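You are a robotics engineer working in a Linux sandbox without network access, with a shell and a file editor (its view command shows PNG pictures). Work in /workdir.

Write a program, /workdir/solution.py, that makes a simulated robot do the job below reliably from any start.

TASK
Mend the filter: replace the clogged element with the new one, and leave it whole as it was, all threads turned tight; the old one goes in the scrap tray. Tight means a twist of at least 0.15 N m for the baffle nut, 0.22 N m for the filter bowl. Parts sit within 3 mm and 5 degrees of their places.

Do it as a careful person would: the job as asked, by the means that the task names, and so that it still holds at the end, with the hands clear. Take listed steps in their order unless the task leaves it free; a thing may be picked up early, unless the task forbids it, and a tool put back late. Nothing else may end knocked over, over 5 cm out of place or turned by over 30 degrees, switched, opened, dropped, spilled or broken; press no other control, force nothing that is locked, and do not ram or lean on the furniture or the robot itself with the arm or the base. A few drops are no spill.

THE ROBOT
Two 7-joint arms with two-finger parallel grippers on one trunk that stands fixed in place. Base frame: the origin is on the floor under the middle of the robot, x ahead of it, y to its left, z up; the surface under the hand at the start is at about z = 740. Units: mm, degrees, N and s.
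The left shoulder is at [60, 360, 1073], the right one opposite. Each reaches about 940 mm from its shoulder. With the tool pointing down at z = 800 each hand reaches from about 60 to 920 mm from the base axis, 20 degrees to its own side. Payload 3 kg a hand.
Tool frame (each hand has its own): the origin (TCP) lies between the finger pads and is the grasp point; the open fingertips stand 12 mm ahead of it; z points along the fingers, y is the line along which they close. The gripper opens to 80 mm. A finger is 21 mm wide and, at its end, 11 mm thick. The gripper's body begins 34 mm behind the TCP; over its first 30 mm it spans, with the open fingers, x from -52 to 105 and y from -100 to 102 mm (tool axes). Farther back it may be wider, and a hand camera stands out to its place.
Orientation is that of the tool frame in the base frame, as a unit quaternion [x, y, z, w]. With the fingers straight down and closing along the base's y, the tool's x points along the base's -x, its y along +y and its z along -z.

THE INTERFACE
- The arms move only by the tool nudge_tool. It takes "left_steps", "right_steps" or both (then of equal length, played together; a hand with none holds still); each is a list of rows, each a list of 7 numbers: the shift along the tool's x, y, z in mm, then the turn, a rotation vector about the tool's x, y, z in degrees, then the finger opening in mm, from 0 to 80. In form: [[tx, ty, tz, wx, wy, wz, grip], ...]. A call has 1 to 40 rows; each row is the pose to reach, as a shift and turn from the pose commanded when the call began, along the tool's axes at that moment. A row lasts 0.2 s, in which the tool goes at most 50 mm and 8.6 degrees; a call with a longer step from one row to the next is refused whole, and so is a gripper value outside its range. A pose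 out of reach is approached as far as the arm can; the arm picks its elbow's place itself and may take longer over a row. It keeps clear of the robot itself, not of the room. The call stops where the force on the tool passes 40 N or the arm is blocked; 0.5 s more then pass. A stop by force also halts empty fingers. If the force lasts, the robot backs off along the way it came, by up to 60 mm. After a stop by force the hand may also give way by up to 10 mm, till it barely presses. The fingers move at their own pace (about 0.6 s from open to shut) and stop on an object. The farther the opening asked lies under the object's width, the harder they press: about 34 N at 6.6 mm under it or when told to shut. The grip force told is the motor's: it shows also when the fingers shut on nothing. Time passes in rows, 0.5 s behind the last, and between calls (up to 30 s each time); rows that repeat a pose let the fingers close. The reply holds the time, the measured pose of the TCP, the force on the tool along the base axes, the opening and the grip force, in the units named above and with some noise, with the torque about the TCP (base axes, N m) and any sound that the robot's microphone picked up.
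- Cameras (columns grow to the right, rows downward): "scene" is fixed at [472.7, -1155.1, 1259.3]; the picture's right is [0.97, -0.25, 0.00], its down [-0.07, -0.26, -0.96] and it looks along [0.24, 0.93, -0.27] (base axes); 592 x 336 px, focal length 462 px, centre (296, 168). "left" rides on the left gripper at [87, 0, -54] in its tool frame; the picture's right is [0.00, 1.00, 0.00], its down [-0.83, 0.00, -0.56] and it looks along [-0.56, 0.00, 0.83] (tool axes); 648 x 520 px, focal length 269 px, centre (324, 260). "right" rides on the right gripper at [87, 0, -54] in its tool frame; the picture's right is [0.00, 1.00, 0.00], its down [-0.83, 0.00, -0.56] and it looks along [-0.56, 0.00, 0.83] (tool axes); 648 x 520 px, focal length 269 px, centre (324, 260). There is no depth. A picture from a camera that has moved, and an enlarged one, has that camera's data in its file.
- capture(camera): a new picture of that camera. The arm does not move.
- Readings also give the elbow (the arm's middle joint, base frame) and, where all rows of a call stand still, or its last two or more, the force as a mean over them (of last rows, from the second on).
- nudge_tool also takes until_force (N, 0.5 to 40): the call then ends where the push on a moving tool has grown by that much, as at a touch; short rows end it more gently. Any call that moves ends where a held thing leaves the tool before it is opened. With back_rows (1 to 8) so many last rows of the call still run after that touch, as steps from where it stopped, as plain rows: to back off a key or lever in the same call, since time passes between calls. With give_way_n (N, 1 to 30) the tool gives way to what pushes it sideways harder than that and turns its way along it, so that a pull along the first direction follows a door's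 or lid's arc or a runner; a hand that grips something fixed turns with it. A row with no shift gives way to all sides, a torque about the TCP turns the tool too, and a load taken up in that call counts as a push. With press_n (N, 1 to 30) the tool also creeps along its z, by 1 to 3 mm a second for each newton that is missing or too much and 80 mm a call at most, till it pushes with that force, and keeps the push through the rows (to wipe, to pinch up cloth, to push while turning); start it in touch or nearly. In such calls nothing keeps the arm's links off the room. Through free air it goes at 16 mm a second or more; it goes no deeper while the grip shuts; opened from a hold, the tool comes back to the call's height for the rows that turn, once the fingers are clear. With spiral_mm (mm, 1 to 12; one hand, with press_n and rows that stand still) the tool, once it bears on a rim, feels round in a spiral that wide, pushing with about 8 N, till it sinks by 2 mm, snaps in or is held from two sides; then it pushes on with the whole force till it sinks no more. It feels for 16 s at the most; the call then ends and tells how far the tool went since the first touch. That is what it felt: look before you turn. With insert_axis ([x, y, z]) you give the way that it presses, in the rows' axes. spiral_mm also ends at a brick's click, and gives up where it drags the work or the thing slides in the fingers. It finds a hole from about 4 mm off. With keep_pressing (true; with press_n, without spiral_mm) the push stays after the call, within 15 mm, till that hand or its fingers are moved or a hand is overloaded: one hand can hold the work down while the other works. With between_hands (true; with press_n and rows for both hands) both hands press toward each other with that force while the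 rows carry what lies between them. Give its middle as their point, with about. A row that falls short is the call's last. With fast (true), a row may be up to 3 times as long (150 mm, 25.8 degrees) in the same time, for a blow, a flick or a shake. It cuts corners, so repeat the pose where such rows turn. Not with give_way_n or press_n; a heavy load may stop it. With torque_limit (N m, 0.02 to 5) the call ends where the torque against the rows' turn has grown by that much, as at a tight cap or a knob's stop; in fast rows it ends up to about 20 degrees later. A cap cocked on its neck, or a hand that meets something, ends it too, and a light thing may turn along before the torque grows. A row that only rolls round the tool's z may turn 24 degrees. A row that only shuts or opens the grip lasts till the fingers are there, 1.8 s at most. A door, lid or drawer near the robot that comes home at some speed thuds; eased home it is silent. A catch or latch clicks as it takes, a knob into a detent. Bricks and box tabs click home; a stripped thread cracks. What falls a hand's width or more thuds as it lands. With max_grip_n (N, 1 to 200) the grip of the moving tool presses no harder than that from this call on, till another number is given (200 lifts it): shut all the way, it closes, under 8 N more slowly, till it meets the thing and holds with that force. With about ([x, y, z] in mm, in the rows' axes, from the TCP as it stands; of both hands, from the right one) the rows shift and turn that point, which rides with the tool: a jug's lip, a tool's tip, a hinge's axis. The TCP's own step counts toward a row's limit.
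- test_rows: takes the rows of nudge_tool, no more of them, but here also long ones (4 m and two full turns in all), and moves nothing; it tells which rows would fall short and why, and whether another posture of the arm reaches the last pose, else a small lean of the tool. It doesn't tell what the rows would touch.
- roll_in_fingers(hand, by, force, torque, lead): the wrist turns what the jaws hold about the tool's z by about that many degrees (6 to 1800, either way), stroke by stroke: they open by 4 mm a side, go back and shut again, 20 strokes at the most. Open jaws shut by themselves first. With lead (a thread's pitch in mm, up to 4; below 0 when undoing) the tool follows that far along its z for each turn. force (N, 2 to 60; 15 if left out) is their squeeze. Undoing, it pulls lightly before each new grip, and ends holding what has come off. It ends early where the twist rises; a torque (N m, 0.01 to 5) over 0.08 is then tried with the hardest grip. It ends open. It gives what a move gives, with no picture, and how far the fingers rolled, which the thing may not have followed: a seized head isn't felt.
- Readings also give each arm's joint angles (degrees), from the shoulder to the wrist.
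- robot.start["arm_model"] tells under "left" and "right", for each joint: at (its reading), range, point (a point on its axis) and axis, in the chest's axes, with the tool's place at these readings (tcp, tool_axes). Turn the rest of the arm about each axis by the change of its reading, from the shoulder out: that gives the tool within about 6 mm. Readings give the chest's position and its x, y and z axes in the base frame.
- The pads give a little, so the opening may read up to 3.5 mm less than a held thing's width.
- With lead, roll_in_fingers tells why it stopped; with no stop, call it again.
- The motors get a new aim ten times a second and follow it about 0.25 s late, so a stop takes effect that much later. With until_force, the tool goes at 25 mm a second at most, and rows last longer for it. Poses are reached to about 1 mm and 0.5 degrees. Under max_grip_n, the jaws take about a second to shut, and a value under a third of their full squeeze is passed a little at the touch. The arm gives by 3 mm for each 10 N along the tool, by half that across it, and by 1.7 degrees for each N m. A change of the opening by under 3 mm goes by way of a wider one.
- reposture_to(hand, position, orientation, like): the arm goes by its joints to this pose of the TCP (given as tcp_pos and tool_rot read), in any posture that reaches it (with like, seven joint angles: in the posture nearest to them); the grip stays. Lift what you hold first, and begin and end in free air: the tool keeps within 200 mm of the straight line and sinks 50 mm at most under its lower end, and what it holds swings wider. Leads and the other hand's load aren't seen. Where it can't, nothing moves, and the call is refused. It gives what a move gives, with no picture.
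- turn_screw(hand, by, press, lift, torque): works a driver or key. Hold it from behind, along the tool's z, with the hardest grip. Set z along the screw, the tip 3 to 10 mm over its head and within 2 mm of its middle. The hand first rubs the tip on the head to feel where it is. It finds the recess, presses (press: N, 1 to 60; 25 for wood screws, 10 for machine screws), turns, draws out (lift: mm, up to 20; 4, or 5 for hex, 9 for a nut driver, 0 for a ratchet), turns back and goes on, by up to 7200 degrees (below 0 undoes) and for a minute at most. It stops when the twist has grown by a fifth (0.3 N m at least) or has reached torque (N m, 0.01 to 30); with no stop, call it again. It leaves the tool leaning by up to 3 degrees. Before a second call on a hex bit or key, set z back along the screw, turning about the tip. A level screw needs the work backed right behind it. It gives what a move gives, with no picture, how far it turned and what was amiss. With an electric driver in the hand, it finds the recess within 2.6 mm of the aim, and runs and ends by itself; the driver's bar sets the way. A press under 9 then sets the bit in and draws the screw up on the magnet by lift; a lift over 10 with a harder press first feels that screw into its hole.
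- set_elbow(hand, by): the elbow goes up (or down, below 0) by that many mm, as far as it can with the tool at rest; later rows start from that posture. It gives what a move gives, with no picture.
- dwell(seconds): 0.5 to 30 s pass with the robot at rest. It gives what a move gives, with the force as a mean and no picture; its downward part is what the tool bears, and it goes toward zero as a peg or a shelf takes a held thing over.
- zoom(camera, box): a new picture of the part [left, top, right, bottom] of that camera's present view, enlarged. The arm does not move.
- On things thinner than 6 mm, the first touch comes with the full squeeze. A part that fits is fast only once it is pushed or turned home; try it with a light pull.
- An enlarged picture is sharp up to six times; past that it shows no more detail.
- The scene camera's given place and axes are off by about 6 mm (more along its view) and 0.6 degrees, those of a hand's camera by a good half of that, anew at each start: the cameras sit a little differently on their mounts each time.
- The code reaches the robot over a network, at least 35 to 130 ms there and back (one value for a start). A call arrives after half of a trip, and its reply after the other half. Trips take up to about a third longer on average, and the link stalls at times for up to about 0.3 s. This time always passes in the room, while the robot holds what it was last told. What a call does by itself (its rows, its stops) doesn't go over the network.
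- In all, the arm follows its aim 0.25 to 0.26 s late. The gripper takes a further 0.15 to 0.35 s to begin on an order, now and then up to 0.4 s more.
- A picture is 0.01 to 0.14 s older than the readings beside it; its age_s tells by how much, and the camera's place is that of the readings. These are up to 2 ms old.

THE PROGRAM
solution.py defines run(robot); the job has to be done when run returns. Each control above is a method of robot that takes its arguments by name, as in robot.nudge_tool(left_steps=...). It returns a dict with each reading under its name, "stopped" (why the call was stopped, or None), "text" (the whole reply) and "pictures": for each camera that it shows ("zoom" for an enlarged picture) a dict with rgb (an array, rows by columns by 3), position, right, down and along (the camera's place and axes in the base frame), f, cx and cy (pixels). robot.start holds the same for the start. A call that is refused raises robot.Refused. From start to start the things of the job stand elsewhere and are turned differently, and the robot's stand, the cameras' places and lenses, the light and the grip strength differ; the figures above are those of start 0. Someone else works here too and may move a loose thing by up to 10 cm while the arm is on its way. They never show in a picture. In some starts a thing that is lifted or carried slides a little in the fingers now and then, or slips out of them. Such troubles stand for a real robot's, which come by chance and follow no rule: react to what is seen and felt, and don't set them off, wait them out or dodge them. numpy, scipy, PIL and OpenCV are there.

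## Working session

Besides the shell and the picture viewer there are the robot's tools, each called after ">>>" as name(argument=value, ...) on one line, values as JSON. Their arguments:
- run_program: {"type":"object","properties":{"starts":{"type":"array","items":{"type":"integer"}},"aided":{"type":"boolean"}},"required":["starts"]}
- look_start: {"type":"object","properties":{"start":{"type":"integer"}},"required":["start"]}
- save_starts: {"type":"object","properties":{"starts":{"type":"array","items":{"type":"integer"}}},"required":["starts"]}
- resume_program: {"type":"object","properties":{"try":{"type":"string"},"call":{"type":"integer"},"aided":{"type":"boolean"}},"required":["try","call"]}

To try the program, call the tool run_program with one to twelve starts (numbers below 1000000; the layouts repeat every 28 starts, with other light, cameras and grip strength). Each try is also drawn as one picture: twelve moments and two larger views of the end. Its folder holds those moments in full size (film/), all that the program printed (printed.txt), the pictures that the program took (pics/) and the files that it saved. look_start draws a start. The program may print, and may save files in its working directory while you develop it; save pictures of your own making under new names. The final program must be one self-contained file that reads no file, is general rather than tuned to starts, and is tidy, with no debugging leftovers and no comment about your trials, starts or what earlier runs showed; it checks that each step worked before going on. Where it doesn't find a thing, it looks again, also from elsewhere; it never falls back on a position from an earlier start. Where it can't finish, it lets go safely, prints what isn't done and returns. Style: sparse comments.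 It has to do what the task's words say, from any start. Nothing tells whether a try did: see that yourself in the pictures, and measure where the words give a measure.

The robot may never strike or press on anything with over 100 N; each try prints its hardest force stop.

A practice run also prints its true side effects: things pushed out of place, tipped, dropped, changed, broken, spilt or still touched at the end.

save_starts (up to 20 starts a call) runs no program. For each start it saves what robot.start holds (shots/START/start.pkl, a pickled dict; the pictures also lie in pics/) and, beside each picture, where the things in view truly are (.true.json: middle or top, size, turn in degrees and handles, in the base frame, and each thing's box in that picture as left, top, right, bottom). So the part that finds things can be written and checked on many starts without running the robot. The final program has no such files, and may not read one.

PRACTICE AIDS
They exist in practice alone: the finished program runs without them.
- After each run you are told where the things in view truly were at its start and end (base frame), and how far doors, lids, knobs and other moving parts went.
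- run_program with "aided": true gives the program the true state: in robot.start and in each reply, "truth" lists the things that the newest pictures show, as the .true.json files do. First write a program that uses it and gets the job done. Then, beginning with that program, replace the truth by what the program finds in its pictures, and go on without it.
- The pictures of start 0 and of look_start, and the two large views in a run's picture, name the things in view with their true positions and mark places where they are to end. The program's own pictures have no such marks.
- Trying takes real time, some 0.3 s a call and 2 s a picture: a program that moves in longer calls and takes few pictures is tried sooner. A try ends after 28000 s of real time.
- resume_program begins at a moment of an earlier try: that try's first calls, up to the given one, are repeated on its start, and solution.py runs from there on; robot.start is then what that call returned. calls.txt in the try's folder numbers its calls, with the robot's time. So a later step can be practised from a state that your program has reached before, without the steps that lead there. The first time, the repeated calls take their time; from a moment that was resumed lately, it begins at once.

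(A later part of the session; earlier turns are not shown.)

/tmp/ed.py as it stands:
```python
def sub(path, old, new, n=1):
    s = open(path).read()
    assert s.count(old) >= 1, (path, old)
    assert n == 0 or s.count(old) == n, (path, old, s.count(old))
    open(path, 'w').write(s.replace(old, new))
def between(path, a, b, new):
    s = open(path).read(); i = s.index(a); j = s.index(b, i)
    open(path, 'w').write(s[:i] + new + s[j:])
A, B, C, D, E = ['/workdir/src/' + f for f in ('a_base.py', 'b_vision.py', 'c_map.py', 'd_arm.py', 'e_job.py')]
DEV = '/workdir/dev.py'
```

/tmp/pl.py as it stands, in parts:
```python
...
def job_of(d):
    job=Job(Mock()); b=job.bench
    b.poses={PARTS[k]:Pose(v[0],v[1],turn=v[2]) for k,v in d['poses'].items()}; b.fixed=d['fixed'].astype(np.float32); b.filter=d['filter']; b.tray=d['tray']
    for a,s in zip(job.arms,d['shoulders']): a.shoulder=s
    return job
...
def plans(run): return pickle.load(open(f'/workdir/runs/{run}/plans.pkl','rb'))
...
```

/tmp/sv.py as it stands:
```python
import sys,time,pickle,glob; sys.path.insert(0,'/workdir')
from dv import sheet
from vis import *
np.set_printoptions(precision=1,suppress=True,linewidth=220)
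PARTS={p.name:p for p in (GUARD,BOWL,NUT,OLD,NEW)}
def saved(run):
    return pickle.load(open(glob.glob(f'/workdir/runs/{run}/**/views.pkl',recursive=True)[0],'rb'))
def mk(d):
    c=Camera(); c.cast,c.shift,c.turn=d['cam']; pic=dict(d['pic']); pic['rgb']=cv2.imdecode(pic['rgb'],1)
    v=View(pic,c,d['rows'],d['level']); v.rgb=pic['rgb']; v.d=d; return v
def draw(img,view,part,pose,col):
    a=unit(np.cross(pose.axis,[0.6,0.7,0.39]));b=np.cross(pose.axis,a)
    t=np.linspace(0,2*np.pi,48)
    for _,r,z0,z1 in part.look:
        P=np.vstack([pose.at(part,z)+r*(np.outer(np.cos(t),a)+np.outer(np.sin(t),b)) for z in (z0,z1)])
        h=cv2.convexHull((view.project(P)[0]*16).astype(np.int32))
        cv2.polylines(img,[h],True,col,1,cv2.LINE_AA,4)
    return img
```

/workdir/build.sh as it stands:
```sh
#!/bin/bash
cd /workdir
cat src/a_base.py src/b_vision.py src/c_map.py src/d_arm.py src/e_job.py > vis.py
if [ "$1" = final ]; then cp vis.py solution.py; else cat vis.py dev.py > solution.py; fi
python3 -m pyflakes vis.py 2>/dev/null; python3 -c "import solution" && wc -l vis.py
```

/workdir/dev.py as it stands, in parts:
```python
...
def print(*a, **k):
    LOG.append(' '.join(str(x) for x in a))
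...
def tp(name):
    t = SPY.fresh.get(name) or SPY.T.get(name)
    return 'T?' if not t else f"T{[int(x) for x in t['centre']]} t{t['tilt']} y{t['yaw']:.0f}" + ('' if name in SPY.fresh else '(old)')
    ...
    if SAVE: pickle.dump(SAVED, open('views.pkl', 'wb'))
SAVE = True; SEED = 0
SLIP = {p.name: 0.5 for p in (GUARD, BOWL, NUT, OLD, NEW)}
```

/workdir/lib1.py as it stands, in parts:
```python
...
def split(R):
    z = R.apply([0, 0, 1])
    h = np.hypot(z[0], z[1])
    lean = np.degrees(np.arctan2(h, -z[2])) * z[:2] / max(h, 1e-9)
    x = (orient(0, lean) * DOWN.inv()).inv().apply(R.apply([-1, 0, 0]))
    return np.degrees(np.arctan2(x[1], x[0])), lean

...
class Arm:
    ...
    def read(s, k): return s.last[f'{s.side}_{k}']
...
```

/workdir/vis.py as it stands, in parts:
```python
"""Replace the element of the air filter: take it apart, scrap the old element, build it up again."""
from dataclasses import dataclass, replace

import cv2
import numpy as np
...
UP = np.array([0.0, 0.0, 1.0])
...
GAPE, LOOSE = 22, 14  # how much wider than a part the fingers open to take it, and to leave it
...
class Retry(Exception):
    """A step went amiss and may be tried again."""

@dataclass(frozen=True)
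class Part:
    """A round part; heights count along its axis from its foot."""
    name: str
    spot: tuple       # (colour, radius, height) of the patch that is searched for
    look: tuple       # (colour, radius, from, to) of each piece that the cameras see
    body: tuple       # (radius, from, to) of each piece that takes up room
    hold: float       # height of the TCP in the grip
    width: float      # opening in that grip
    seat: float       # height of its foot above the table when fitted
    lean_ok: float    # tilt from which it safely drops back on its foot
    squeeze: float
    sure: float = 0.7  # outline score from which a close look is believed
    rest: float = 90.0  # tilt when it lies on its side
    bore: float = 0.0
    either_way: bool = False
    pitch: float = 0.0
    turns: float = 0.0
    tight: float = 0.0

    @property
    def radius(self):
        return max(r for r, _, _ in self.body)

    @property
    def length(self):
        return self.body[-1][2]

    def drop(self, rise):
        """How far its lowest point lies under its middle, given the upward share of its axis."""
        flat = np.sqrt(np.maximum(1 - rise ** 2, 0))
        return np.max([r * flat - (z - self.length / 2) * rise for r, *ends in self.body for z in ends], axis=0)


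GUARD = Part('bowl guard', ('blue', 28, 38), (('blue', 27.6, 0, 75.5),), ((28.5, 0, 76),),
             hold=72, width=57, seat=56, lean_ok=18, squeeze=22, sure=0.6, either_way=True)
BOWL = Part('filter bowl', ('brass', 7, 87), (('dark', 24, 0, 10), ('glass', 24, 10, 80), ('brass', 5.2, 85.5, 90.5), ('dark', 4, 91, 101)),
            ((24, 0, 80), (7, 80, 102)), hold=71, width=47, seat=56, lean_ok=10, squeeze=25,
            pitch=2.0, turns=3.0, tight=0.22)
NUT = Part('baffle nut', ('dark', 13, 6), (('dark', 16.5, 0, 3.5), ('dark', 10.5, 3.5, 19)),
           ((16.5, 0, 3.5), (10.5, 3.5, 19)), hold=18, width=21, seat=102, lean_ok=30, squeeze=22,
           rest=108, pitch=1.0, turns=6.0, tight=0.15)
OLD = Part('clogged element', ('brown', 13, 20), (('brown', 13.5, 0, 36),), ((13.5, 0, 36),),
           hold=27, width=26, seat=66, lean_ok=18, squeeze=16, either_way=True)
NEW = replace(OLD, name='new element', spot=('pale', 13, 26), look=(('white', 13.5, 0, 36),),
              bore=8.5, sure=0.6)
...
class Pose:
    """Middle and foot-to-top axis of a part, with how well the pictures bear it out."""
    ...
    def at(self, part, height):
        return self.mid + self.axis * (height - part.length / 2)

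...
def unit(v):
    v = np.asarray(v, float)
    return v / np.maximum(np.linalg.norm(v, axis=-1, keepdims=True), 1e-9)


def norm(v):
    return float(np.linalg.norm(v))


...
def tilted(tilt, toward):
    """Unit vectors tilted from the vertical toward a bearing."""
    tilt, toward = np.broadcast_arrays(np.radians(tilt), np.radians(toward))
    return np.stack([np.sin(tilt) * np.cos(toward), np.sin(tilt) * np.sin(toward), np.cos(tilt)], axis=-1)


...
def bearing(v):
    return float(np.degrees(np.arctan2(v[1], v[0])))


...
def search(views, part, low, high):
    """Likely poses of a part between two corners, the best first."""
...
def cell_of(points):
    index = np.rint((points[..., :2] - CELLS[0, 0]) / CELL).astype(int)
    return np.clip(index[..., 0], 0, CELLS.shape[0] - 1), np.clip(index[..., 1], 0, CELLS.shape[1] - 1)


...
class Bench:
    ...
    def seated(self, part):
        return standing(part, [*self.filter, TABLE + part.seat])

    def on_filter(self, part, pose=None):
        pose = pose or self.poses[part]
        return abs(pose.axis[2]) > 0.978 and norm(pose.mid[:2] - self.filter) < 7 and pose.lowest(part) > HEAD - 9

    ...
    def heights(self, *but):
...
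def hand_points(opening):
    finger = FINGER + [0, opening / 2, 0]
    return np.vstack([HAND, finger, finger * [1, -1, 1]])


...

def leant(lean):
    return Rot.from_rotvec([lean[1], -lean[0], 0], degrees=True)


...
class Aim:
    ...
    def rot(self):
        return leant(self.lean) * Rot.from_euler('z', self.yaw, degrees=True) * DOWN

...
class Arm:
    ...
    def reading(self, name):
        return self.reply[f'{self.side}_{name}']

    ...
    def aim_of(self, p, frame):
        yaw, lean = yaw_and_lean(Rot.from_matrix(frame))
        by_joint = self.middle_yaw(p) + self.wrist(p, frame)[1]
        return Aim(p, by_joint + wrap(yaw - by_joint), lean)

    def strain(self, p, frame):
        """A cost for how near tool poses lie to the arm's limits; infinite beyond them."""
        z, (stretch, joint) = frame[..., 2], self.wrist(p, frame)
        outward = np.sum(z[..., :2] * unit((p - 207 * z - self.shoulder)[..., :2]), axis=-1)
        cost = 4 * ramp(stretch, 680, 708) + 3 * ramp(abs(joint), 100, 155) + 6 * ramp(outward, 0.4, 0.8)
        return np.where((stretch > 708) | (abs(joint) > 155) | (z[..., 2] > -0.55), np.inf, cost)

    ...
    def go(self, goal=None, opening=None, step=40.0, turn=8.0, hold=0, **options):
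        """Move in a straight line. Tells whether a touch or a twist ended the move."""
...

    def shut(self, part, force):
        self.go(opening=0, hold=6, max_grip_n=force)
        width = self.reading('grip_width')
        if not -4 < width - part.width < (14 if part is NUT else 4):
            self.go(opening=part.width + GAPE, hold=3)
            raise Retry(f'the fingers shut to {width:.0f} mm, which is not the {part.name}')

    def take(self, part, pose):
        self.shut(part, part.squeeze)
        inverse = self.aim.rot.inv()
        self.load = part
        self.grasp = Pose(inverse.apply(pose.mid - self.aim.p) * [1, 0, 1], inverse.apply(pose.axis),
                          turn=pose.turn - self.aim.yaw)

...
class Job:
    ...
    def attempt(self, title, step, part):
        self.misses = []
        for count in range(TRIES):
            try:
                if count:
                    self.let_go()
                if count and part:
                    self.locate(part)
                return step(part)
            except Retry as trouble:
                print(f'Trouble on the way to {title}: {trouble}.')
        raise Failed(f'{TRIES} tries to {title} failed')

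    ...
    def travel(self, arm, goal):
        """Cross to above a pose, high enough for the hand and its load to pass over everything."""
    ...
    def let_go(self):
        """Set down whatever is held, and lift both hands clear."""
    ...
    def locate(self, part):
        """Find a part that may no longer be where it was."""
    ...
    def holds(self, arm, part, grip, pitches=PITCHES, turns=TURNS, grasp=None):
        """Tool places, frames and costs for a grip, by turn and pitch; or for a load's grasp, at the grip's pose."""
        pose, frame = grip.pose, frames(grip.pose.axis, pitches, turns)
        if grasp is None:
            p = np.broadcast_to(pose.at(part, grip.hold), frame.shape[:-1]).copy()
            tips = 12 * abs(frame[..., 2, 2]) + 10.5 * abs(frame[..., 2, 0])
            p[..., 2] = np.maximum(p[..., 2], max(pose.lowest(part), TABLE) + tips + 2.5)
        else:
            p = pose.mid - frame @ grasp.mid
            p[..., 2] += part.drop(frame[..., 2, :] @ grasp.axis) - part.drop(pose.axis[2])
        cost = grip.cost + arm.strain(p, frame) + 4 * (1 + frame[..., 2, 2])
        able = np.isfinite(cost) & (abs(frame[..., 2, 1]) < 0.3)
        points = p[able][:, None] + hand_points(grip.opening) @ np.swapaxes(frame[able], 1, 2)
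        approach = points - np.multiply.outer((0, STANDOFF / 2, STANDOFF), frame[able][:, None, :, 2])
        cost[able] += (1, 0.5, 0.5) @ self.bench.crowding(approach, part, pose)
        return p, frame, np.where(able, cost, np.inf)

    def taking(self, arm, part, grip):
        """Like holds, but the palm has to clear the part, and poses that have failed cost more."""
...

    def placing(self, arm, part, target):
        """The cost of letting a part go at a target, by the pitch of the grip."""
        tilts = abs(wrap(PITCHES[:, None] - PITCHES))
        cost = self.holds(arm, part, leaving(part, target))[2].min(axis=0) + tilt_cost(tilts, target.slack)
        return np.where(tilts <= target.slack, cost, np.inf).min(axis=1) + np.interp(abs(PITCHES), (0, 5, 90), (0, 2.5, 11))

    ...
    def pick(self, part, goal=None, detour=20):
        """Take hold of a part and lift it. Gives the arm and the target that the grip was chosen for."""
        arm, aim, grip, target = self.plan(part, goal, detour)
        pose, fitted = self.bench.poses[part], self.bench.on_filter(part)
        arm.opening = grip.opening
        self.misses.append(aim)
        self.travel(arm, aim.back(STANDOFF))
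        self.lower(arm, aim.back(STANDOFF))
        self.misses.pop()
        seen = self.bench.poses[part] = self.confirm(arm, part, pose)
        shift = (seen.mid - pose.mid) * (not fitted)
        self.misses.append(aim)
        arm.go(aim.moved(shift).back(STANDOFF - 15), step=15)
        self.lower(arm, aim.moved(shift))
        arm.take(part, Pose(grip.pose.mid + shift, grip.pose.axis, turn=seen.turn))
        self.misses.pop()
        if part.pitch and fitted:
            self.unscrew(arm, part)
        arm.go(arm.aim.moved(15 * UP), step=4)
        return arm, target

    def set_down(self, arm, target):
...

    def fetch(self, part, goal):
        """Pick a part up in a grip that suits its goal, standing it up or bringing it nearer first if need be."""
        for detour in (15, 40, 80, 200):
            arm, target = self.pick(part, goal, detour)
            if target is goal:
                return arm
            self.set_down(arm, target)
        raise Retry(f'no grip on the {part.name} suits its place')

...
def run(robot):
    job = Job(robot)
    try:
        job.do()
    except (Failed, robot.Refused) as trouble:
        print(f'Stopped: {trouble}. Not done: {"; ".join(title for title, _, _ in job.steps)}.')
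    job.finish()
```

```bash
cd /tmp && cat > p40.py <<'EOF'
from ed import *
between(D, '@dataclass\nclass Grip', 'def leant', '''@dataclass
class Grip:
    """A way to take a part: its pose once the fingers have squared it, the height held, and their opening before."""
    pose: Pose
    hold: float
    opening: float
    cost: float = 0.0
    short: float = 0.0  # how far the fingers stop short of its axis
    endwise: bool = False


def leaving(part, target):
    return Grip(target, part.hold, part.width + LOOSE)


def grips(part, pose):
    """The ways to take a part. One that has fallen over may also be held lower, askew, or by its ends."""
    if pose.tilt < 45:
        yield Grip(pose, part.hold, part.width + GAPE)
        return
    element = part in (OLD, NEW)
    holds = np.linspace(part.hold, 8, 1 + int(part.length // 37))
    skews = (0, 20, -20, 40, -40) if pose.tilt < 135 else (0,)
    for way, hold, skew in product((1, -1) if element else (1,), holds, skews):
        opening = (2 * part.radius + 21 * abs(np.sin(np.radians(skew)))) / np.cos(np.radians(skew)) + 16
        axis = way * tilted(pose.tilt, bearing(pose.axis) + skew)
        mid = pose.mid + (way * pose.axis - axis) * (hold - part.length / 2)
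        for short in (0, 6) if part is not NUT and not skew else (0,):
            if opening <= 80:
                yield Grip(Pose(mid, axis), hold, opening, 0.3 * abs(skew) + short, short)
    for short in (0, 6) if element else ():
        across = Pose(pose.mid, unit(np.cross(UP, pose.axis)))
        yield Grip(across, part.length / 2, part.length + 16, 15 + short, short, endwise=True)


''')
sub(A, 'from dataclasses import dataclass, replace\n', 'from dataclasses import dataclass, replace\nfrom itertools import product\n')
sub(D, '''    def shut(self, part, force):
        self.go(opening=0, hold=6, max_grip_n=force)
        width = self.reading('grip_width')
        if not -4 < width - part.width < (14 if part is NUT else 4):
            self.go(opening=part.width + GAPE, hold=3)
''', '''    def shut(self, part, force, endwise=False):
        self.go(opening=0, hold=6, max_grip_n=force)
        width = self.reading('grip_width')
        if not -4 < width - (part.length if endwise else part.width) < (14 if part is NUT else 4):
            self.go(opening=max(part.width, width) + GAPE, hold=3)
''')
sub(D, '''    def take(self, part, pose):
        self.shut(part, part.squeeze)
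''', '''    def take(self, part, pose, endwise):
        self.shut(part, part.squeeze, endwise)
''')
sub(E, 'arm.take(part, Pose(grip.pose.mid + shift, grip.pose.axis, turn=seen.turn))', 'arm.take(part, Pose(grip.pose.mid + shift, grip.pose.axis, turn=seen.turn), grip.endwise)')
sub(E, 'p = np.broadcast_to(pose.at(part, grip.hold), frame.shape[:-1]).copy()', 'p = pose.at(part, grip.hold) - grip.short * frame[..., 2]')
sub(E, '''                    self.locate(part)
                return step(part)''', '''                    self.locate(part)
                    self.make_room(part)
                return step(part)''')
sub(E, '''    def fetch(self, part, goal):''', '''    def make_room(self, part):
        """Move away the loose parts that hinder the hand in taking this one."""
        poses = self.bench.poses
        for other in (GUARD, BOWL, NUT, NEW):
            if other is not part and not self.bench.on_filter(other) and norm(poses[other].mid - poses[part].mid) < 150:
                self.locate(other)
                crowded, pose = self.effort(part), poses.pop(other)
                free, poses[other] = self.effort(part), pose
                if crowded > free + 4:
                    self.set_down(*self.pick(other))

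    def fetch(self, part, goal):''')
sub(E, '''    def placing(self, arm, part, target):''', '''    def effort(self, part):
        ways = product(self.arms, grips(part, self.bench.poses[part]))
        return min(self.taking(arm, part, grip)[2].min() for arm, grip in ways)

    def placing(self, arm, part, target):''')
sub(E, "except (Failed, robot.Refused) as trouble:\n        print(f'Stopped", "except Exception as trouble:\n        print(f'Stopped")
EOF
python3 p40.py && cd /workdir && ./build.sh && cd /tmp && cat > t32.py <<'EOF'
from pl import *
for run in sys.argv[1:]:
  seen=set()
  for d in plans(run):
    job=job_of(d); b=job.bench; part=PARTS[d['part']]; key=(part.name,*(b.poses[part].mid//25))
    if key in seen or b.on_filter(part): continue
    seen.add(key); out=[]
    for other in (GUARD,BOWL,NUT,NEW):
        if other is not part and not b.on_filter(other) and norm(b.poses[other].mid-b.poses[part].mid)<150:
            c,pose=job.effort(part),b.poses.pop(other); f,b.poses[other]=job.effort(part),pose
            if c>f+1: out.append(f'{other.name[-5:]} d{norm(pose.mid-b.poses[part].mid):.0f} {c:.0f}->{f:.0f}')
    if out: print(run,part.name,b.poses[part].mid.round(),'t%.0f'%b.poses[part].tilt,out)
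EOF
python3 t32.py $(ls /workdir/runs | grep -E '^02[6]_'); python3 pl.py 026_start7 026_start10 | cut -c1-170
```

```text
1342 vis.py
026_start0 new element [ 691. -162.  764.] t37 ['guard d138 12->7']
026_start10 baffle nut [ 780. -203.  750.] t0 ['guard d106 11->6', 'ement d42 11->9']
026_start7 new element [725. -89. 754.] t90 ['guard d76 87->8']
026_start7 new element [725. -90. 754.] t90 ['guard d76 86->9']
026_start9 new element [ 724. -222.  754.] t90 [' bowl d90 24->10']
026_start7
  element [725. -89. 754.] t90 az-114 | lie:183(take 87 r l20 h27 k0) up:255(take 203 r l25 h27 k20) 4s [array([ 590., -220.])]
    then  element [ 590. -220.  754.] t90 az-120 | up:79(take 11 r l30 h27 k20) lie:130(take 13 l l20 h27 k20) 5s [array([ 590., -220.])]
  element [725. -90. 754.] t90 az65 | lie:182(take 86 r l20 h27 k0) up:258(take 206 r l25 h27 k20) 5s [array([ 590., -220.])]
    then  element [ 590. -220.  754.] t90 az-120 | up:79(take 11 r l30 h27 k20) lie:130(take 13 l l20 h27 k20) 4s [array([ 590., -220.])]
026_start10
  er bowl [758.  42. 784.] t63 az5 | up:42(take 5 l l3 h71 k0) lie:65(take 1 l l7 h71 k0) 3s [array([664.,  64.])]
  element [824.  16. 754.] t90 az17 | goal:154(take 130 l l25 h27 k40) up:180(take 130 l l25 h27 k40) 3s [array([830., 101.])]
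```

```bash
cd /tmp && cat > t33.py <<'EOF'
from pl import *
d=[d for d in plans('026_start10') if d['n']==319][0]; job=job_of(d); b=job.bench; part=OLD
print(b.tray.round())
for arm in job.arms:
  for g in grips(part,b.poses[part]):
    if not g.endwise: continue
    p,fr,c=job.taking(arm,part,g); i=np.unravel_index(c.argmin(),c.shape); a=arm.aim_of(p[i],fr[i])
    pts=p[i]+hand_points(g.opening)@fr[i].T; H=b.heights(part); bad=pts[:,2]<H[cell_of(pts)]
    print(arm.side,g.short,'%.0f'%c[i],a.p,round(a.yaw),a.lean,pts[bad][:3].tolist())
EOF
python3 t33.py
```

```text
[[778.  34.]
 [882.  34.]
 [882. 168.]
 [778. 168.]]
right 0 inf [824.2  16.1 753.5] 107 [-25.9  86.2] [[931.6805262972333, 12.97595173723418, 731.3571428571429], [931.6805262972333, 12.97595173723418, 722.5], [922.3781971064785, 10.177020054322377, 731.3571428571429]]
right 6 inf [825.9  10.4 753.5] 107 [-25.9  86.2] [[933.4092782190318, 7.230395472356242, 731.3571428571429], [933.4092782190318, 7.230395472356242, 722.5], [924.106949028277, 4.431463789444439, 731.3571428571429]]
left 0 139 [824.2  16.1 756.3] -75 [ 18.4 -10.3] [[725.457374612035, -43.57279806485334, 779.3581433017227], [738.0368786260248, -39.78781350689281, 782.878082315117], [843.7954272794249, 35.332522627173354, 770.0143936593969]]
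left 6 125 [822.3  17.2 759.1] -75 [ 18.4 -10.3] [[723.5735516241965, -42.51792665924444, 782.1350670903695], [736.1530556381863, -38.73294210128391, 785.6550061037638], [852.518809368756, 33.63276296455763, 753.3003141868248]]
```

```bash
cd /workdir && python3 - <<'EOF'
s=open('dev.py').read()
i=s.index('SAVE = True; SEED')
s=s[:i]+'''def juggle_do(self):
    rng = SPY.rng
    for _ in range(5):
        self.attempt(*self.steps.pop(0))
    for part in JUGGLE:
        held = []
        def get(part): held[:] = [self.fetch(part, self.bench.seated(part))]
        try:
            self.attempt('get', get, part)
            for k in range(5):
                arm = held[0]
                for _ in range(30):
                    p = np.array([*self.bench.filter, 880 + part.hold]) + rng.uniform(45, 130) * tilted(90, rng.uniform(70, 290))
                    aim = replace(arm.aim, p=p)
                    if np.isfinite(arm.strain(p, aim.rot.as_matrix())): break
                self.travel(arm, aim); arm.load = None; arm.go(opening=part.width + 14, hold=3); arm.load = part
                print('DROP', part.name, p.round()); first = [True]
                def again(part):
                    if first.pop() if first else False:
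                        arm.slipped, arm.load = part, None; raise Retry('dropped')
                    get(part)
                self.attempt('get', again, part); print('RECOVERED')
            self.let_go()
        except (Failed, Retry) as e:
            print('LOST', e, tp(part.name)); self.let_go()
SAVE = True; SEED = 1
SLIP = {}
JUGGLE = (NEW, NUT)
if JUGGLE: Job.do = juggle_do
'''
open('dev.py','w').write(s)
EOF
./build.sh; cat > jg.py <<'EOF'
import sys,glob,re
for f in sorted(glob.glob(f'/workdir/runs/{sys.argv[1]}_*/log.txt')):
    print('==',f.split('/')[-2]); cur=None
    for l in open(f):
        l=l.strip()
        if l.startswith('DROP'): cur=[l.split()[2][:4]]; name=' '.join(l.split()[1:3]); first=True
        elif cur is None:
            if l.startswith(('Trouble','LOST','Stopped','Traceback')): print('  ',l[:140])
        elif 'LOCATED '+name in l and first:
            m=re.search(r'(t\d+) s([\d.]+) .*T(\[.*\]) (t\d+)',l); cur.append(f'{m[3]} {m[4]} seen {m[1]} {m[2]}' if m else l); first=False
        elif ' plan ' in l:
            m=re.search(r'plan \w+ (\w+) (\w).* h(\d+) o(\d+) -> .* (\w+)$',l); cur.append(('' if m[1] in name else m[1].upper()+':')+m[2]+('E' if m[3]=='18' and m[1]=='element' else '')+'>'+m[5][:4])
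        elif l.startswith('Trouble') and 'dropped' not in l: cur.append('!'+l.split(': ',1)[1].replace('something is in the way.','BUMP').replace('the ','')[-28:])
        elif l.startswith(('RECOVERED','LOST','Stopped')): print('  ',' '.join(cur), '' if l[0]=='R' else l[:120]); cur=None
EOF
```

```text
1342 vis.py
```

>>> run_program(starts=[0,3,6,10,13,20], aided=true)

```text
start 0: the program ran to its end; ended at 1748 s after 738 calls; force stops 0; side effects: flt baffle on the floor; picture: runs/030_start0/film.png
truly, at the start (base frame, mm): new element middle [690.0, -162.0, 764.0], turned -51.0 degrees; baffle nut middle [730.0, -90.0, 852.0], turned -90.0 degrees; filter bowl middle [730.0, -90.0, 847.0], turned -90.0 degrees; bowl guard middle [730.0, -90.0, 834.0], turned -90.0 degrees; clogged element middle [730.0, -90.0, 824.0], turned -90.0 degrees; flt scrap top [830.0, 100.0, 744.0], turned -90.0 degrees; spares block middle [674.0, -205.0, 751.0], turned -130.0 degrees; front cap middle [689.0, -485.0, 766.0], turned -90.0 degrees; scrap tray middle [830.0, 100.0, 755.0], turned -90.0 degrees; black barrel middle [802.0, -473.0, 809.0], turned 0.0 degrees; buffer ring middle [695.0, -555.0, 766.0], turned 0.0 degrees; barrel board middle [740.0, -510.0, 752.0], turned -90.0 degrees
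truly, at the end (base frame, mm): new element middle [601.0, -199.0, 752.0], turned -49.0 degrees; filter bowl middle [652.0, 82.0, 791.0], turned -60.0 degrees; bowl guard middle [798.0, -316.0, 778.0], turned -90.0 degrees; clogged element middle [830.0, 100.0, 762.0], turned -98.0 degrees; flt scrap top [830.0, 100.0, 744.0], turned -90.0 degrees; front cap middle [689.0, -485.0, 766.0], turned -90.0 degrees; buffer ring middle [695.0, -555.0, 766.0], turned 0.0 degrees; black barrel middle [802.0, -473.0, 809.0], turned 0.0 degrees; spares block middle [673.0, -205.0, 751.0], turned -129.0 degrees; barrel board middle [740.0, -510.0, 752.0], turned -90.0 degrees

start 3: the program ran to its end; ended at 1681 s after 701 calls; force stops 0; side effects: flt new on the floor; picture: runs/030_start3/film.png
truly, at the start (base frame, mm): new element middle [888.0, -249.0, 758.0], turned 47.0 degrees; baffle nut middle [730.0, -40.0, 852.0], turned -90.0 degrees; filter bowl middle [730.0, -40.0, 847.0], turned -90.0 degrees; bowl guard middle [730.0, -40.0, 834.0], turned -90.0 degrees; clogged element middle [730.0, -40.0, 824.0], turned -90.0 degrees; flt scrap top [830.0, 150.0, 744.0], turned -90.0 degrees; scrap tray middle [830.0, 150.0, 755.0], turned -90.0 degrees
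truly, at the end (base frame, mm): new element middle [399.0, 10.0, 12.0], turned -125.0 degrees; baffle nut middle [590.0, -121.0, 749.0], turned -52.0 degrees; filter bowl middle [606.0, 140.0, 791.0], turned -60.0 degrees; bowl guard middle [681.0, -228.0, 778.0], turned -91.0 degrees; clogged element middle [830.0, 146.0, 762.0], turned -86.0 degrees; flt scrap top [830.0, 150.0, 744.0], turned -90.0 degrees; front cap middle [689.0, -435.0, 766.0], turned -90.0 degrees; buffer ring middle [695.0, -505.0, 766.0], turned 0.0 degrees; black barrel middle [802.0, -423.0, 809.0], turned 0.0 degrees; barrel board middle [740.0, -460.0, 752.0], turned -90.0 degrees; piston rod middle [802.0, -502.0, 843.0], turned 0.0 degrees; rear cap middle [693.0, -630.0, 837.0], turned -90.0 degrees

start 6: the program ran to its end; ended at 1372 s after 554 calls; force stops 0; side effects: flt new on the floor; picture: runs/030_start6/film.png
truly, at the start (base frame, mm): new element middle [666.0, -64.0, 758.0], turned -132.0 degrees; baffle nut middle [730.0, -90.0, 852.0], turned -90.0 degrees; filter bowl middle [730.0, -90.0, 847.0], turned -90.0 degrees; bowl guard middle [730.0, -90.0, 834.0], turned -90.0 degrees; clogged element middle [730.0, -90.0, 824.0], turned -90.0 degrees; flt scrap top [830.0, 100.0, 744.0], turned -90.0 degrees; front cap middle [689.0, -485.0, 766.0], turned -90.0 degrees; black barrel middle [802.0, -473.0, 809.0], turned 0.0 degrees; scrap tray middle [830.0, 100.0, 755.0], turned -90.0 degrees; buffer ring middle [695.0, -555.0, 766.0], turned 0.0 degrees; barrel board middle [740.0, -510.0, 752.0], turned -90.0 degrees; piston rod middle [802.0, -552.0, 843.0], turned 0.0 degrees; spares block middle [820.0, -270.0, 751.0], turned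 -90.0 degrees
truly, at the end (base frame, mm): new element middle [1031.0, 435.0, 18.0], turned -115.0 degrees; baffle nut middle [654.0, -170.0, 749.0], turned -68.0 degrees; filter bowl middle [603.0, 16.0, 791.0], turned -75.0 degrees; bowl guard middle [720.0, -290.0, 778.0], turned -86.0 degrees; clogged element middle [830.0, 100.0, 762.0], turned -89.0 degrees; flt scrap top [830.0, 100.0, 744.0], turned -90.0 degrees; front cap middle [689.0, -485.0, 766.0], turned -90.0 degrees; buffer ring middle [695.0, -555.0, 766.0], turned 0.0 degrees; black barrel middle [802.0, -473.0, 809.0], turned 0.0 degrees; barrel board middle [740.0, -510.0, 752.0], turned -90.0 degrees

start 10: the program ran to its end; ended at 2307 s after 1095 calls; force stops 0; side effects: flt new on the floor; picture: runs/030_start10/film.png
truly, at the start (base frame, mm): new element middle [810.0, -181.0, 772.0], turned 45.0 degrees; baffle nut middle [730.0, -90.0, 852.0], turned -90.0 degrees; filter bowl middle [730.0, -90.0, 847.0], turned -90.0 degrees; bowl guard middle [730.0, -90.0, 834.0], turned -90.0 degrees; clogged element middle [730.0, -90.0, 824.0], turned -90.0 degrees; flt scrap top [830.0, 100.0, 744.0], turned -90.0 degrees; front cap middle [689.0, -485.0, 766.0], turned -90.0 degrees; black barrel middle [802.0, -473.0, 809.0], turned 0.0 degrees; buffer ring middle [695.0, -555.0, 766.0], turned 0.0 degrees; barrel board middle [740.0, -510.0, 752.0], turned -90.0 degrees; piston rod middle [802.0, -552.0, 843.0], turned 0.0 degrees
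truly, at the end (base frame, mm): baffle nut middle [663.0, 62.0, 749.0], turned -48.0 degrees; filter bowl middle [668.0, -246.0, 791.0], turned -75.0 degrees; bowl guard middle [798.0, -309.0, 778.0], turned -90.0 degrees; clogged element middle [831.0, 100.0, 762.0], turned -90.0 degrees; flt scrap top [830.0, 100.0, 744.0], turned -90.0 degrees; front cap middle [689.0, -485.0, 766.0], turned -90.0 degrees; buffer ring middle [695.0, -555.0, 766.0], turned 0.0 degrees; black barrel middle [802.0, -473.0, 809.0], turned 0.0 degrees; barrel board middle [740.0, -510.0, 752.0], turned -90.0 degrees

start 13: the program ran to its end; ended at 1433 s after 654 calls; force stops 0; side effects: none; picture: runs/030_start13/film.png
truly, at the start (base frame, mm): new element middle [652.0, -104.0, 752.0], turned 80.0 degrees; baffle nut middle [730.0, -90.0, 852.0], turned -90.0 degrees; filter bowl middle [730.0, -90.0, 847.0], turned -90.0 degrees; bowl guard middle [730.0, -90.0, 834.0], turned -90.0 degrees; clogged element middle [730.0, -90.0, 824.0], turned -90.0 degrees; flt scrap top [830.0, 100.0, 744.0], turned -90.0 degrees; front cap middle [689.0, -485.0, 766.0], turned -90.0 degrees; black barrel middle [802.0, -473.0, 809.0], turned 0.0 degrees; scrap tray middle [830.0, 100.0, 755.0], turned -90.0 degrees; spares block middle [820.0, -270.0, 751.0], turned -90.0 degrees
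truly, at the end (base frame, mm): new element middle [660.0, -74.0, 758.0], turned -124.0 degrees; baffle nut middle [662.0, 68.0, 749.0], turned 164.0 degrees; filter bowl middle [595.0, -190.0, 791.0], turned -75.0 degrees; bowl guard middle [664.0, -318.0, 778.0], turned -90.0 degrees; clogged element middle [830.0, 98.0, 762.0], turned -105.0 degrees; flt scrap top [830.0, 100.0, 744.0], turned -90.0 degrees; front cap middle [689.0, -485.0, 766.0], turned -90.0 degrees; buffer ring middle [695.0, -555.0, 766.0], turned 0.0 degrees; black barrel middle [802.0, -473.0, 809.0], turned 0.0 degrees; barrel board middle [740.0, -510.0, 752.0], turned -90.0 degrees

start 20: the program ran to its end; ended at 796 s after 287 calls; force stops 0; side effects: none; picture: runs/030_start20/film.png
truly, at the start (base frame, mm): new element middle [685.0, -62.0, 758.0], turned -23.0 degrees; baffle nut middle [730.0, -140.0, 852.0], turned -90.0 degrees; filter bowl middle [730.0, -140.0, 847.0], turned -90.0 degrees; bowl guard middle [730.0, -140.0, 834.0], turned -90.0 degrees; clogged element middle [730.0, -140.0, 824.0], turned -90.0 degrees; flt scrap top [830.0, 50.0, 744.0], turned -90.0 degrees; front cap middle [689.0, -535.0, 766.0], turned -90.0 degrees; black barrel middle [802.0, -523.0, 809.0], turned 0.0 degrees; spares block middle [820.0, -320.0, 751.0], turned -90.0 degrees
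truly, at the end (base frame, mm): new element middle [746.0, -21.0, 752.0], turned 1.0 degrees; baffle nut middle [703.0, -30.0, 753.0], turned -126.0 degrees; filter bowl middle [660.0, 70.0, 791.0], turned -55.0 degrees; bowl guard middle [719.0, -305.0, 778.0], turned -89.0 degrees; clogged element middle [830.0, 51.0, 762.0], turned -102.0 degrees; flt scrap top [831.0, 49.0, 744.0], turned -90.0 degrees; front cap middle [689.0, -535.0, 766.0], turned -90.0 degrees; buffer ring middle [695.0, -605.0, 766.0], turned 0.0 degrees; black barrel middle [802.0, -523.0, 809.0], turned 0.0 degrees
```

```bash
cd /workdir && python3 jg.py 030 | cut -c1-260
```

```text
== 030_start0
   Trouble on the way to take off the bowl guard: the bowl guard slipped from the fingers.
   elem [748, -207, 752] t90 seen t90 0.68 GUARD:r>spot r>LYIN !BUMP GUARD:r>spot rE>LYIN !BUMP GUARD:r>spot rE>LYIN !ere new element is to stand. !ere new element is to stand. !ere new element is to stand. !d pose is now measured one). !lement slipped from fi
   nut [756, 456, 9] t0 seen t108 0.55 BOWL:r>spot r>LYIN !BUMP LOST the baffle nut was not found T[756, 456, 9] t0 y-25(old)
== 030_start10
   Trouble on the way to take off the bowl guard: the bowl guard slipped from the fingers.
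   elem [637, -123, 758] t0 seen t0 0.91 r>goal 
   elem [775, -262, 752] t90 seen t90 0.88 r>LYIN r>spot !lement slipped from fingers. r>spot r>goal 
   elem [111, -517, 12] t90 seen t90 0.49 rE>LYIN !BUMP rE>LYIN !BUMP rE>LYIN !BUMP rE>LYIN !BUMP rE>LYIN !BUMP rE>LYIN !BUMP rE>LYIN !BUMP LOST 8 tries to get failed T[111, -517, 12] t90 y120
   nut [633, -100, 749] t0 seen t0 1.00 r>goal 
   nut [691, -167, 754] t19 seen t19 0.69 r>goal 
   nut [724, -217, 753] t108 seen t108 0.93 GUARD:r>spot r>spot !BUMP GUARD:r>spot r>spot !mm, which is not baffle nut. r>LYIN !BUMP GUARD:r>spot r>LYIN r>spot !fle nut is not where it was. l>spot r>goal 
   nut [612, -93, 749] t0 seen t0 1.00 r>goal 
   nut [721, 35, 749] t0 seen t0 1.00 BOWL:r>spot r>goal 
== 030_start13
   Trouble on the way to put the clogged element in the scrap tray: the clogged element slipped from the fingers.
   elem [660, -25, 758] t0 seen t0 0.91 r>goal 
   LOST the new element slipped from the fingers T[660, -25, 758] t0 y-114
   nut [759, 17, 749] t0 seen t0 1.00 BOWL:r>spot l>spot r>goal 
   nut [740, -208, 749] t0 seen t0 0.99 GUARD:r>spot r>goal 
   nut [654, -166, 749] t0 seen t0 1.00 r>goal 
   nut [681, 15, 749] t0 seen t0 1.00 r>goal 
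   nut [652, 25, 753] t108 seen t108 0.77 BOWL:r>spot r>LYIN r>spot !le nut slipped from fingers. r>goal 
== 030_start20
   elem [746, -21, 752] t90 seen t90 0.85 l>LYIN !BUMP !d pose is now measured one). !d pose is now measured one). !d pose is now measured one). !d pose is now measured one). !d pose is now measured one). !d pose is now measured one). LOST 8 tries to get faile
   Trouble on the way to get: the left arm did not arrive (stopped in row 2 (left hand): the arm was blocked (forearm on something outside); th
   Trouble on the way to get: the left arm did not arrive (stopped in row 3 (left hand): the arm was blocked (forearm on something outside); th
   Trouble on the way to get: the left arm did not arrive (stopped in row 2 (left hand): the arm was blocked (forearm on something outside); th
   Trouble on the way to get: the left arm did not arrive (stopped in row 3 (left hand): the arm was blocked; the commanded pose is now the mea
   nut [703, -30, 753] t108 seen t108 0.77 !d pose is now measured one). !d pose is now measured one). !d pose is now measured one). !d pose is now measured one). !d pose is now measured one). !d pose is now measured one). !d pose is now measured one). LOST 8 
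   Trouble in clearing the hands: the left arm did not arrive (stopped in row 3 (left hand): the arm was blocked (forearm on something outside)
== 030_start3
   elem [399, 10, 12] t90 seen t90 0.49 rE>LYIN !BUMP rE>LYIN !BUMP rE>LYIN !BUMP rE>LYIN !BUMP r>LYIN !BUMP rE>LYIN !BUMP r>LYIN !BUMP LOST 8 tries to get failed T[399, 10, 12] t90 y-125
   nut [735, -212, 753] t108 seen t108 0.65 r>LYIN r>spot r>goal 
   nut [662, 18, 749] t0 seen t0 0.94 BOWL:r>spot r>goal 
   nut [676, 57, 749] t0 seen t0 1.00 r>goal 
   nut [624, -74, 749] t0 seen t0 1.00 r>goal 
   nut [763, -159, 749] t0 seen t0 1.00 r>goal 
== 030_start6
   elem LOST the new element was not found T[1031, 435, 18] t180 y-115
   nut [704, 104, 749] t0 seen t0 0.95 BOWL:r>spot r>goal 
   nut [654, -170, 749] t0 seen t0 1.00 GUARD:r>spot LOST the new element was not found T[654, -170, 749] t0 y-68(old)
```

```bash
cd /workdir && grep -A14 "DROP" runs/030_start20/log.txt | head -18 | cut -c1-250; grep -A70 "DROP" runs/030_start0/log.txt | grep -vE "examine|confirm|LOCATED" | head -48 | cut -c1-200
```

```text
DROP new element [746. -60. 907.]
Trouble on the way to get: dropped.
  t566 examine new element [745.4 -60.6 758. ] t0 s0.00 -> [747.2 -20.7 753.5] t90 s0.85 T[746, -21, 752] t90 y1
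  t566 LOCATED new element [747.2 -20.7 753.5] t90 s0.85 axis [ -1. 100.   0.] T[746, -21, 752] t90 y1
  t587 examine filter bowl [661.5  69.2 791. ] t0 s0.00 -> [660.5  70.6 791. ] t0 s0.92 T[660, 70, 791] t0 y-55
  t587 LOCATED filter bowl [660.5  70.6 791. ] t0 s0.92 axis [  0.   0. 100.] T[660, 70, 791] t0 y-55
  t587 #178 plan new element left [747.3 -28.7 759.4] yaw -89 [  0.1 -10. ] h27 o43 -> [592.  -50.  753.5] LYING
  t610 confirm new element [747.2 -20.7 753.5] -> [745.8 -19.3 753.5] t90 s0.74 T[746, -21, 752] t90 y1 
   t614 l [746.3, -26.6, 768.5] w43.1 F[0, 0, 0] row 5: touch 
Trouble on the way to get: something is in the way.
   t622 l [544.7, 278.8, 1049.5] w43.1 F[0, 0, 0] row 11: the arm was blocked 
Trouble on the way to get: the left arm did not arrive (stopped in row 11 (left hand): the arm was blocked; the commanded pose is now the measured one).
   t625 l [531.4, 297.4, 1053.3] w43.1 F[0, 0, 0] row 3: the arm was blocked (forearm on something outside) 
Trouble on the way to get: the left arm did not arrive (stopped in row 3 (left hand): the arm was blocked (forearm on something outside); the commanded pose is now the measured one).
   t627 l [519.6, 317.1, 1057.6] w43.1 F[0, -1, -1] row 3: the arm was blocked (forearm on something outside) 
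--
DROP baffle nut [688. -61. 898.]
Trouble on the way to get: dropped.
DROP new element [ 753. -173.  907.]
Trouble on the way to get: dropped.
  t635 #212 plan bowl guard right [ 790.2 -254.1  812. ] yaw 150 [0. 0.] h72 o79 -> [ 798. -316.  778.] spot
  t649 deliver [ 797.3 -315.6  811.5] yaw 149 [ 0. -0.]
   t654 r [797.5, -314.6, 812.8] w56.7 F[0, 0, 0] row 10: touch 
  t675 #242 plan new element right [ 755.  -198.3  757.4] yaw 73 [ 5.7 19.2] h27 o52 -> [ 590.  -172.   753.5] LYING
   t693 r [753.3, -208.9, 778.6] w52.0 F[0, 0, 0] row 4: touch 
Trouble on the way to get: something is in the way.
  t726 #269 plan bowl guard right [ 798.3 -314.7  812. ] yaw 135 [ 0. -0.] h72 o79 -> [ 798. -316.  778.] spot
  t739 deliver [ 798.  -316.   811.6] yaw 133 [-0.  0.]
   t743 r [797.4, -315.0, 810.6] w55.0 F[0, 0, 0] row 7: touch 
   test: right hand would fall short: row 5, 6 (row 5: joint 2, 7 at its end (1 is at the shoulder); short by 6.0 mm and 74.0 deg
   test: right hand would fall short: row 5, 6 (row 5: joint 2, 7 at its end (1 is at the shoulder); short by 7.0 mm and 74.0 deg
   test: right hand would fall short: row 5, 6 (row 5: joint 2, 7 at its end (1 is at the shoulder); short by 6.0 mm and 73.0 deg
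  t764 #301 plan new element right [ 750.1 -207.8  759.1] yaw 144 [-16.2  11.7] h18 o52 -> [ 590.  -172.   753.5] LYING
   t781 r [757.1, -212.6, 775.9] w51.7 F[0, 0, 0] row 4: touch 
Trouble on the way to get: something is in the way.
  t816 #329 plan bowl guard right [ 800.1 -316.8  812. ] yaw 135 [-0. -0.] h72 o79 -> [ 798. -316.  778.] spot
  t830 deliver [ 797.6 -315.6  812.3] yaw 135 [-0.  0.]
   t835 r [797.3, -315.8, 811.6] w54.8 F[0, 0, 0] row 10: touch 
   test: right hand would fall short: row 5, 6 (row 5: joint 2, 7 at its end (1 is at the shoulder); short by 7.0 mm and 74.0 deg
   test: right hand would fall short: row 5, 6 (row 5: joint 7 at its end (1 is at the shoulder); short by 6.0 mm and 74.0 degree
   test: right hand would fall short: row 5, 6 (row 5: joint 2, 7 at its end (1 is at the shoulder); short by 6.0 mm and 74.0 deg
   test: right hand would fall short: row 5, 6 (row 5: joint 7 at its end (1 is at the shoulder); short by 6.0 mm and 73.0 degree
   test: right hand would fall short: row 5, 6 (row 5: joint 2, 7 at its end (1 is at the shoulder); short by 6.0 mm and 73.0 deg
   test: right hand would fall short: row 5, 6 (row 5: joint 7 at its end (1 is at the shoulder); short by 6.0 mm and 72.0 degree
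   test: right hand would fall short: row 5, 6 (row 5: joint 2, 7 at its end (1 is at the shoulder); short by 7.0 mm and 74.0 deg
   test: right hand would fall short: row 5, 6 (row 5: joint 7 at its end (1 is at the shoulder); short by 6.0 mm and 74.0 degree
   test: right hand would fall short: row 5, 6 (row 5: joint 2, 7 at its end (1 is at the shoulder); short by 6.0 mm and 74.0 deg
   test: right hand would fall short: row 5, 6 (row 5: joint 7 at its end (1 is at the shoulder); short by 6.0 mm and 73.0 degree
   test: right hand would fall short: row 5, 6 (row 5: joint 7 at its end (1 is at the shoulder); short by 6.0 mm and 73.0 degree
   test: right hand would fall short: row 5, 6 (row 5: joint 2, 7 at its end (1 is at the shoulder); short by 6.0 mm and 75.0 deg
   test: right hand would fall short: row 5, 6 (row 5: joint 2, 7 at its end (1 is at the shoulder); short by 6.0 mm and 73.0 deg
   test: right hand would fall short: row 5, 6 (row 5: joint 7 at its end (1 is at the shoulder); short by 6.0 mm and 72.0 degree
   test: right hand would fall short: row 5, 6 (row 5: joint 2, 7 at its end (1 is at the shoulder); short by 7.0 mm and 74.0 deg
   test: right hand would fall short: row 5, 6 (row 5: joint 7 at its end (1 is at the shoulder); short by 6.0 mm and 74.0 degree
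   test: right hand would fall short: row 5, 6 (row 5: joint 2, 7 at its end (1 is at the shoulder); short by 6.0 mm and 74.0 deg
   test: right hand would fall short: row 5, 6 (row 5: joint 7 at its end (1 is at the shoulder); short by 6.0 mm and 73.0 degree
   test: right hand would fall short: row 5, 6 (row 5: joint 7 at its end (1 is at the shoulder); short by 6.0 mm and 73.0 degree
   test: right hand would fall short: row 5, 6 (row 5: joint 2, 7 at its end (1 is at the shoulder); short by 6.0 mm and 75.0 deg
   test: right hand would fall short: row 5, 6 (row 5: joint 2, 7 at its end (1 is at the shoulder); short by 6.0 mm and 73.0 deg
   test: right hand would fall short: row 5, 6 (row 5: joint 7 at its end (1 is at the shoulder); short by 6.0 mm and 72.0 degree
   test: right hand would fall short: row 5, 6 (row 5: joint 7 at its end (1 is at the shoulder); short by 6.0 mm and 73.0 degree
   test: right hand would fall short: row 5, 6 (row 5: joint 2, 7 at its end (1 is at the shoulder); short by 6.0 mm and 75.0 deg
   test: right hand would fall short: row 5, 6 (row 5: joint 7 at its end (1 is at the shoulder); short by 6.0 mm and 73.0 degree
--
DROP baffle nut [727. -31. 898.]
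Trouble on the way to get: dropped.
```

```bash
cd /workdir && ls runs/030_start20/film; grep -E "^ +t[0-9]+ l " runs/030_start20/log.txt | tail -22 | cut -c1-100; grep -B8 -m1 "DROP" runs/030_start20/log.txt | cut -c1-150; python3 -c "
import cv2,glob,numpy as np
f=sorted(glob.glob('runs/030_start20/film/*'));print(f)
ims=[cv2.imread(x) for x in f[7:11]];ims=[cv2.resize(i,(640,int(i.shape[0]*640/i.shape[1]))) for i in ims]
cv2.imwrite('/tmp/o.png',np.vstack([np.hstack(ims[:2]),np.hstack(ims[2:])]))"
```

```text
00_0s.png
01_17s.png
02_39s.png
03_74s.png
04_97s.png
05_121s.png
06_237s.png
07_341s.png
08_492s.png
09_580s.png
10_680s.png
11_796s.png
   t522 l [828.4, 53.0, 769.9] w25.2 F[0, 1, 0] row 29: touch 
   t614 l [746.3, -26.6, 768.5] w43.1 F[0, 0, 0] row 5: touch 
   t622 l [544.7, 278.8, 1049.5] w43.1 F[0, 0, 0] row 11: the arm was blocked 
   t625 l [531.4, 297.4, 1053.3] w43.1 F[0, 0, 0] row 3: the arm was blocked (forearm on something o
   t627 l [519.6, 317.1, 1057.6] w43.1 F[0, -1, -1] row 3: the arm was blocked (forearm on something
   t629 l [507.6, 328.6, 1061.9] w43.1 F[0, 0, 0] row 2: the arm was blocked (forearm on something o
   t630 l [509.1, 327.6, 1060.4] w43.1 F[0, 0, 0] row 1: the arm was blocked 
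   t633 l [505.5, 324.3, 1062.5] w43.1 F[0, -1, -1] row 2: the arm was blocked (forearm on something
   t637 l [502.3, 328.0, 1062.1] w43.1 F[0, 0, 0] row 2: the arm was blocked (forearm on something o
   t639 l [493.9, 342.0, 1064.8] w43.1 F[0, 0, 0] row 3: the arm was blocked (forearm on something o
   t642 l [488.6, 359.2, 1067.8] w43.1 F[0, 0, 0] row 2: the arm was blocked (forearm on something o
   t644 l [479.8, 374.4, 1073.5] w43.1 F[1, 0, 0] row 3: the arm was blocked 
   t781 l [498.6, 348.5, 1063.2] w80.0 F[0, 1, 0] row 21: the arm was blocked (forearm on something 
   t783 l [496.6, 349.7, 1063.8] w80.0 F[0, 0, 0] row 2: the arm was blocked (forearm on something o
   t784 l [494.7, 351.0, 1063.6] w80.0 F[0, 0, 0] row 2: the arm was blocked 
   t786 l [493.1, 352.9, 1064.9] w80.0 F[0, 0, 0] row 2: the arm was blocked 
   t789 l [492.6, 354.8, 1064.6] w80.0 F[0, 1, 0] row 2: the arm was blocked (forearm on something o
   t790 l [483.9, 366.7, 1069.6] w80.0 F[0, 0, 0] row 3: the arm was blocked 
   t793 l [483.3, 372.5, 1068.3] w80.0 F[1, 1, -1] row 2: the arm was blocked (forearm on something 
   t796 l [476.8, 381.4, 1074.6] w80.0 F[0, 0, 0] row 3: the arm was blocked (forearm on something o
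  t503 confirm clogged element [ 730.5 -139.5  824. ] -> [ 733.7 -139.4  824. ] t0 s0.90 T[730, -140, 824] t0 y-90 
  t512 deliver [828.5  53.3 770.7] yaw -30 [ 21.7 -12.5]
   t522 l [828.4, 53.0, 769.9] w25.2 F[0, 1, 0] row 29: touch 
  t527 confirm clogged element [829.   52.8 762. ] -> [828.8  52.  762. ] t0 s0.66 T[829, 53, 762] t0 y-102 
  t536 tray [829.  52.] [110. 132.] T[830, 50, 755] t0 y-90
  t536 #144 plan new element right [684.3 -61.  767. ] yaw -45 [0. 0.] h27 o48 -> [ 730.5 -139.5  824. ] goal
  t543 confirm new element [684.3 -61.  758. ] -> [684.6 -61.2 758. ] t0 s0.84 T[685, -62, 758] t0 y-23 
   t556 r [744.6, -60.0, 908.5] w39.6 F[0, 0, 0]  ['heard: thud']
DROP new element [746. -60. 907.]
['runs/030_start20/film/00_0s.png', 'runs/030_start20/film/01_17s.png', 'runs/030_start20/film/02_39s.png', 'runs/030_start20/film/03_74s.png', 'runs/030_start20/film/04_97s.png', 'runs/030_start20/film/05_121s.png', 'runs/030_start20/film/06_237s.png', 'runs/030_start20/film/07_341s.png', 'runs/030_start20/film/08_492s.png', 'runs/030_start20/film/09_580s.png', 'runs/030_start20/film/10_680s.png', 'runs/030_start20/film/11_796s.png']
```

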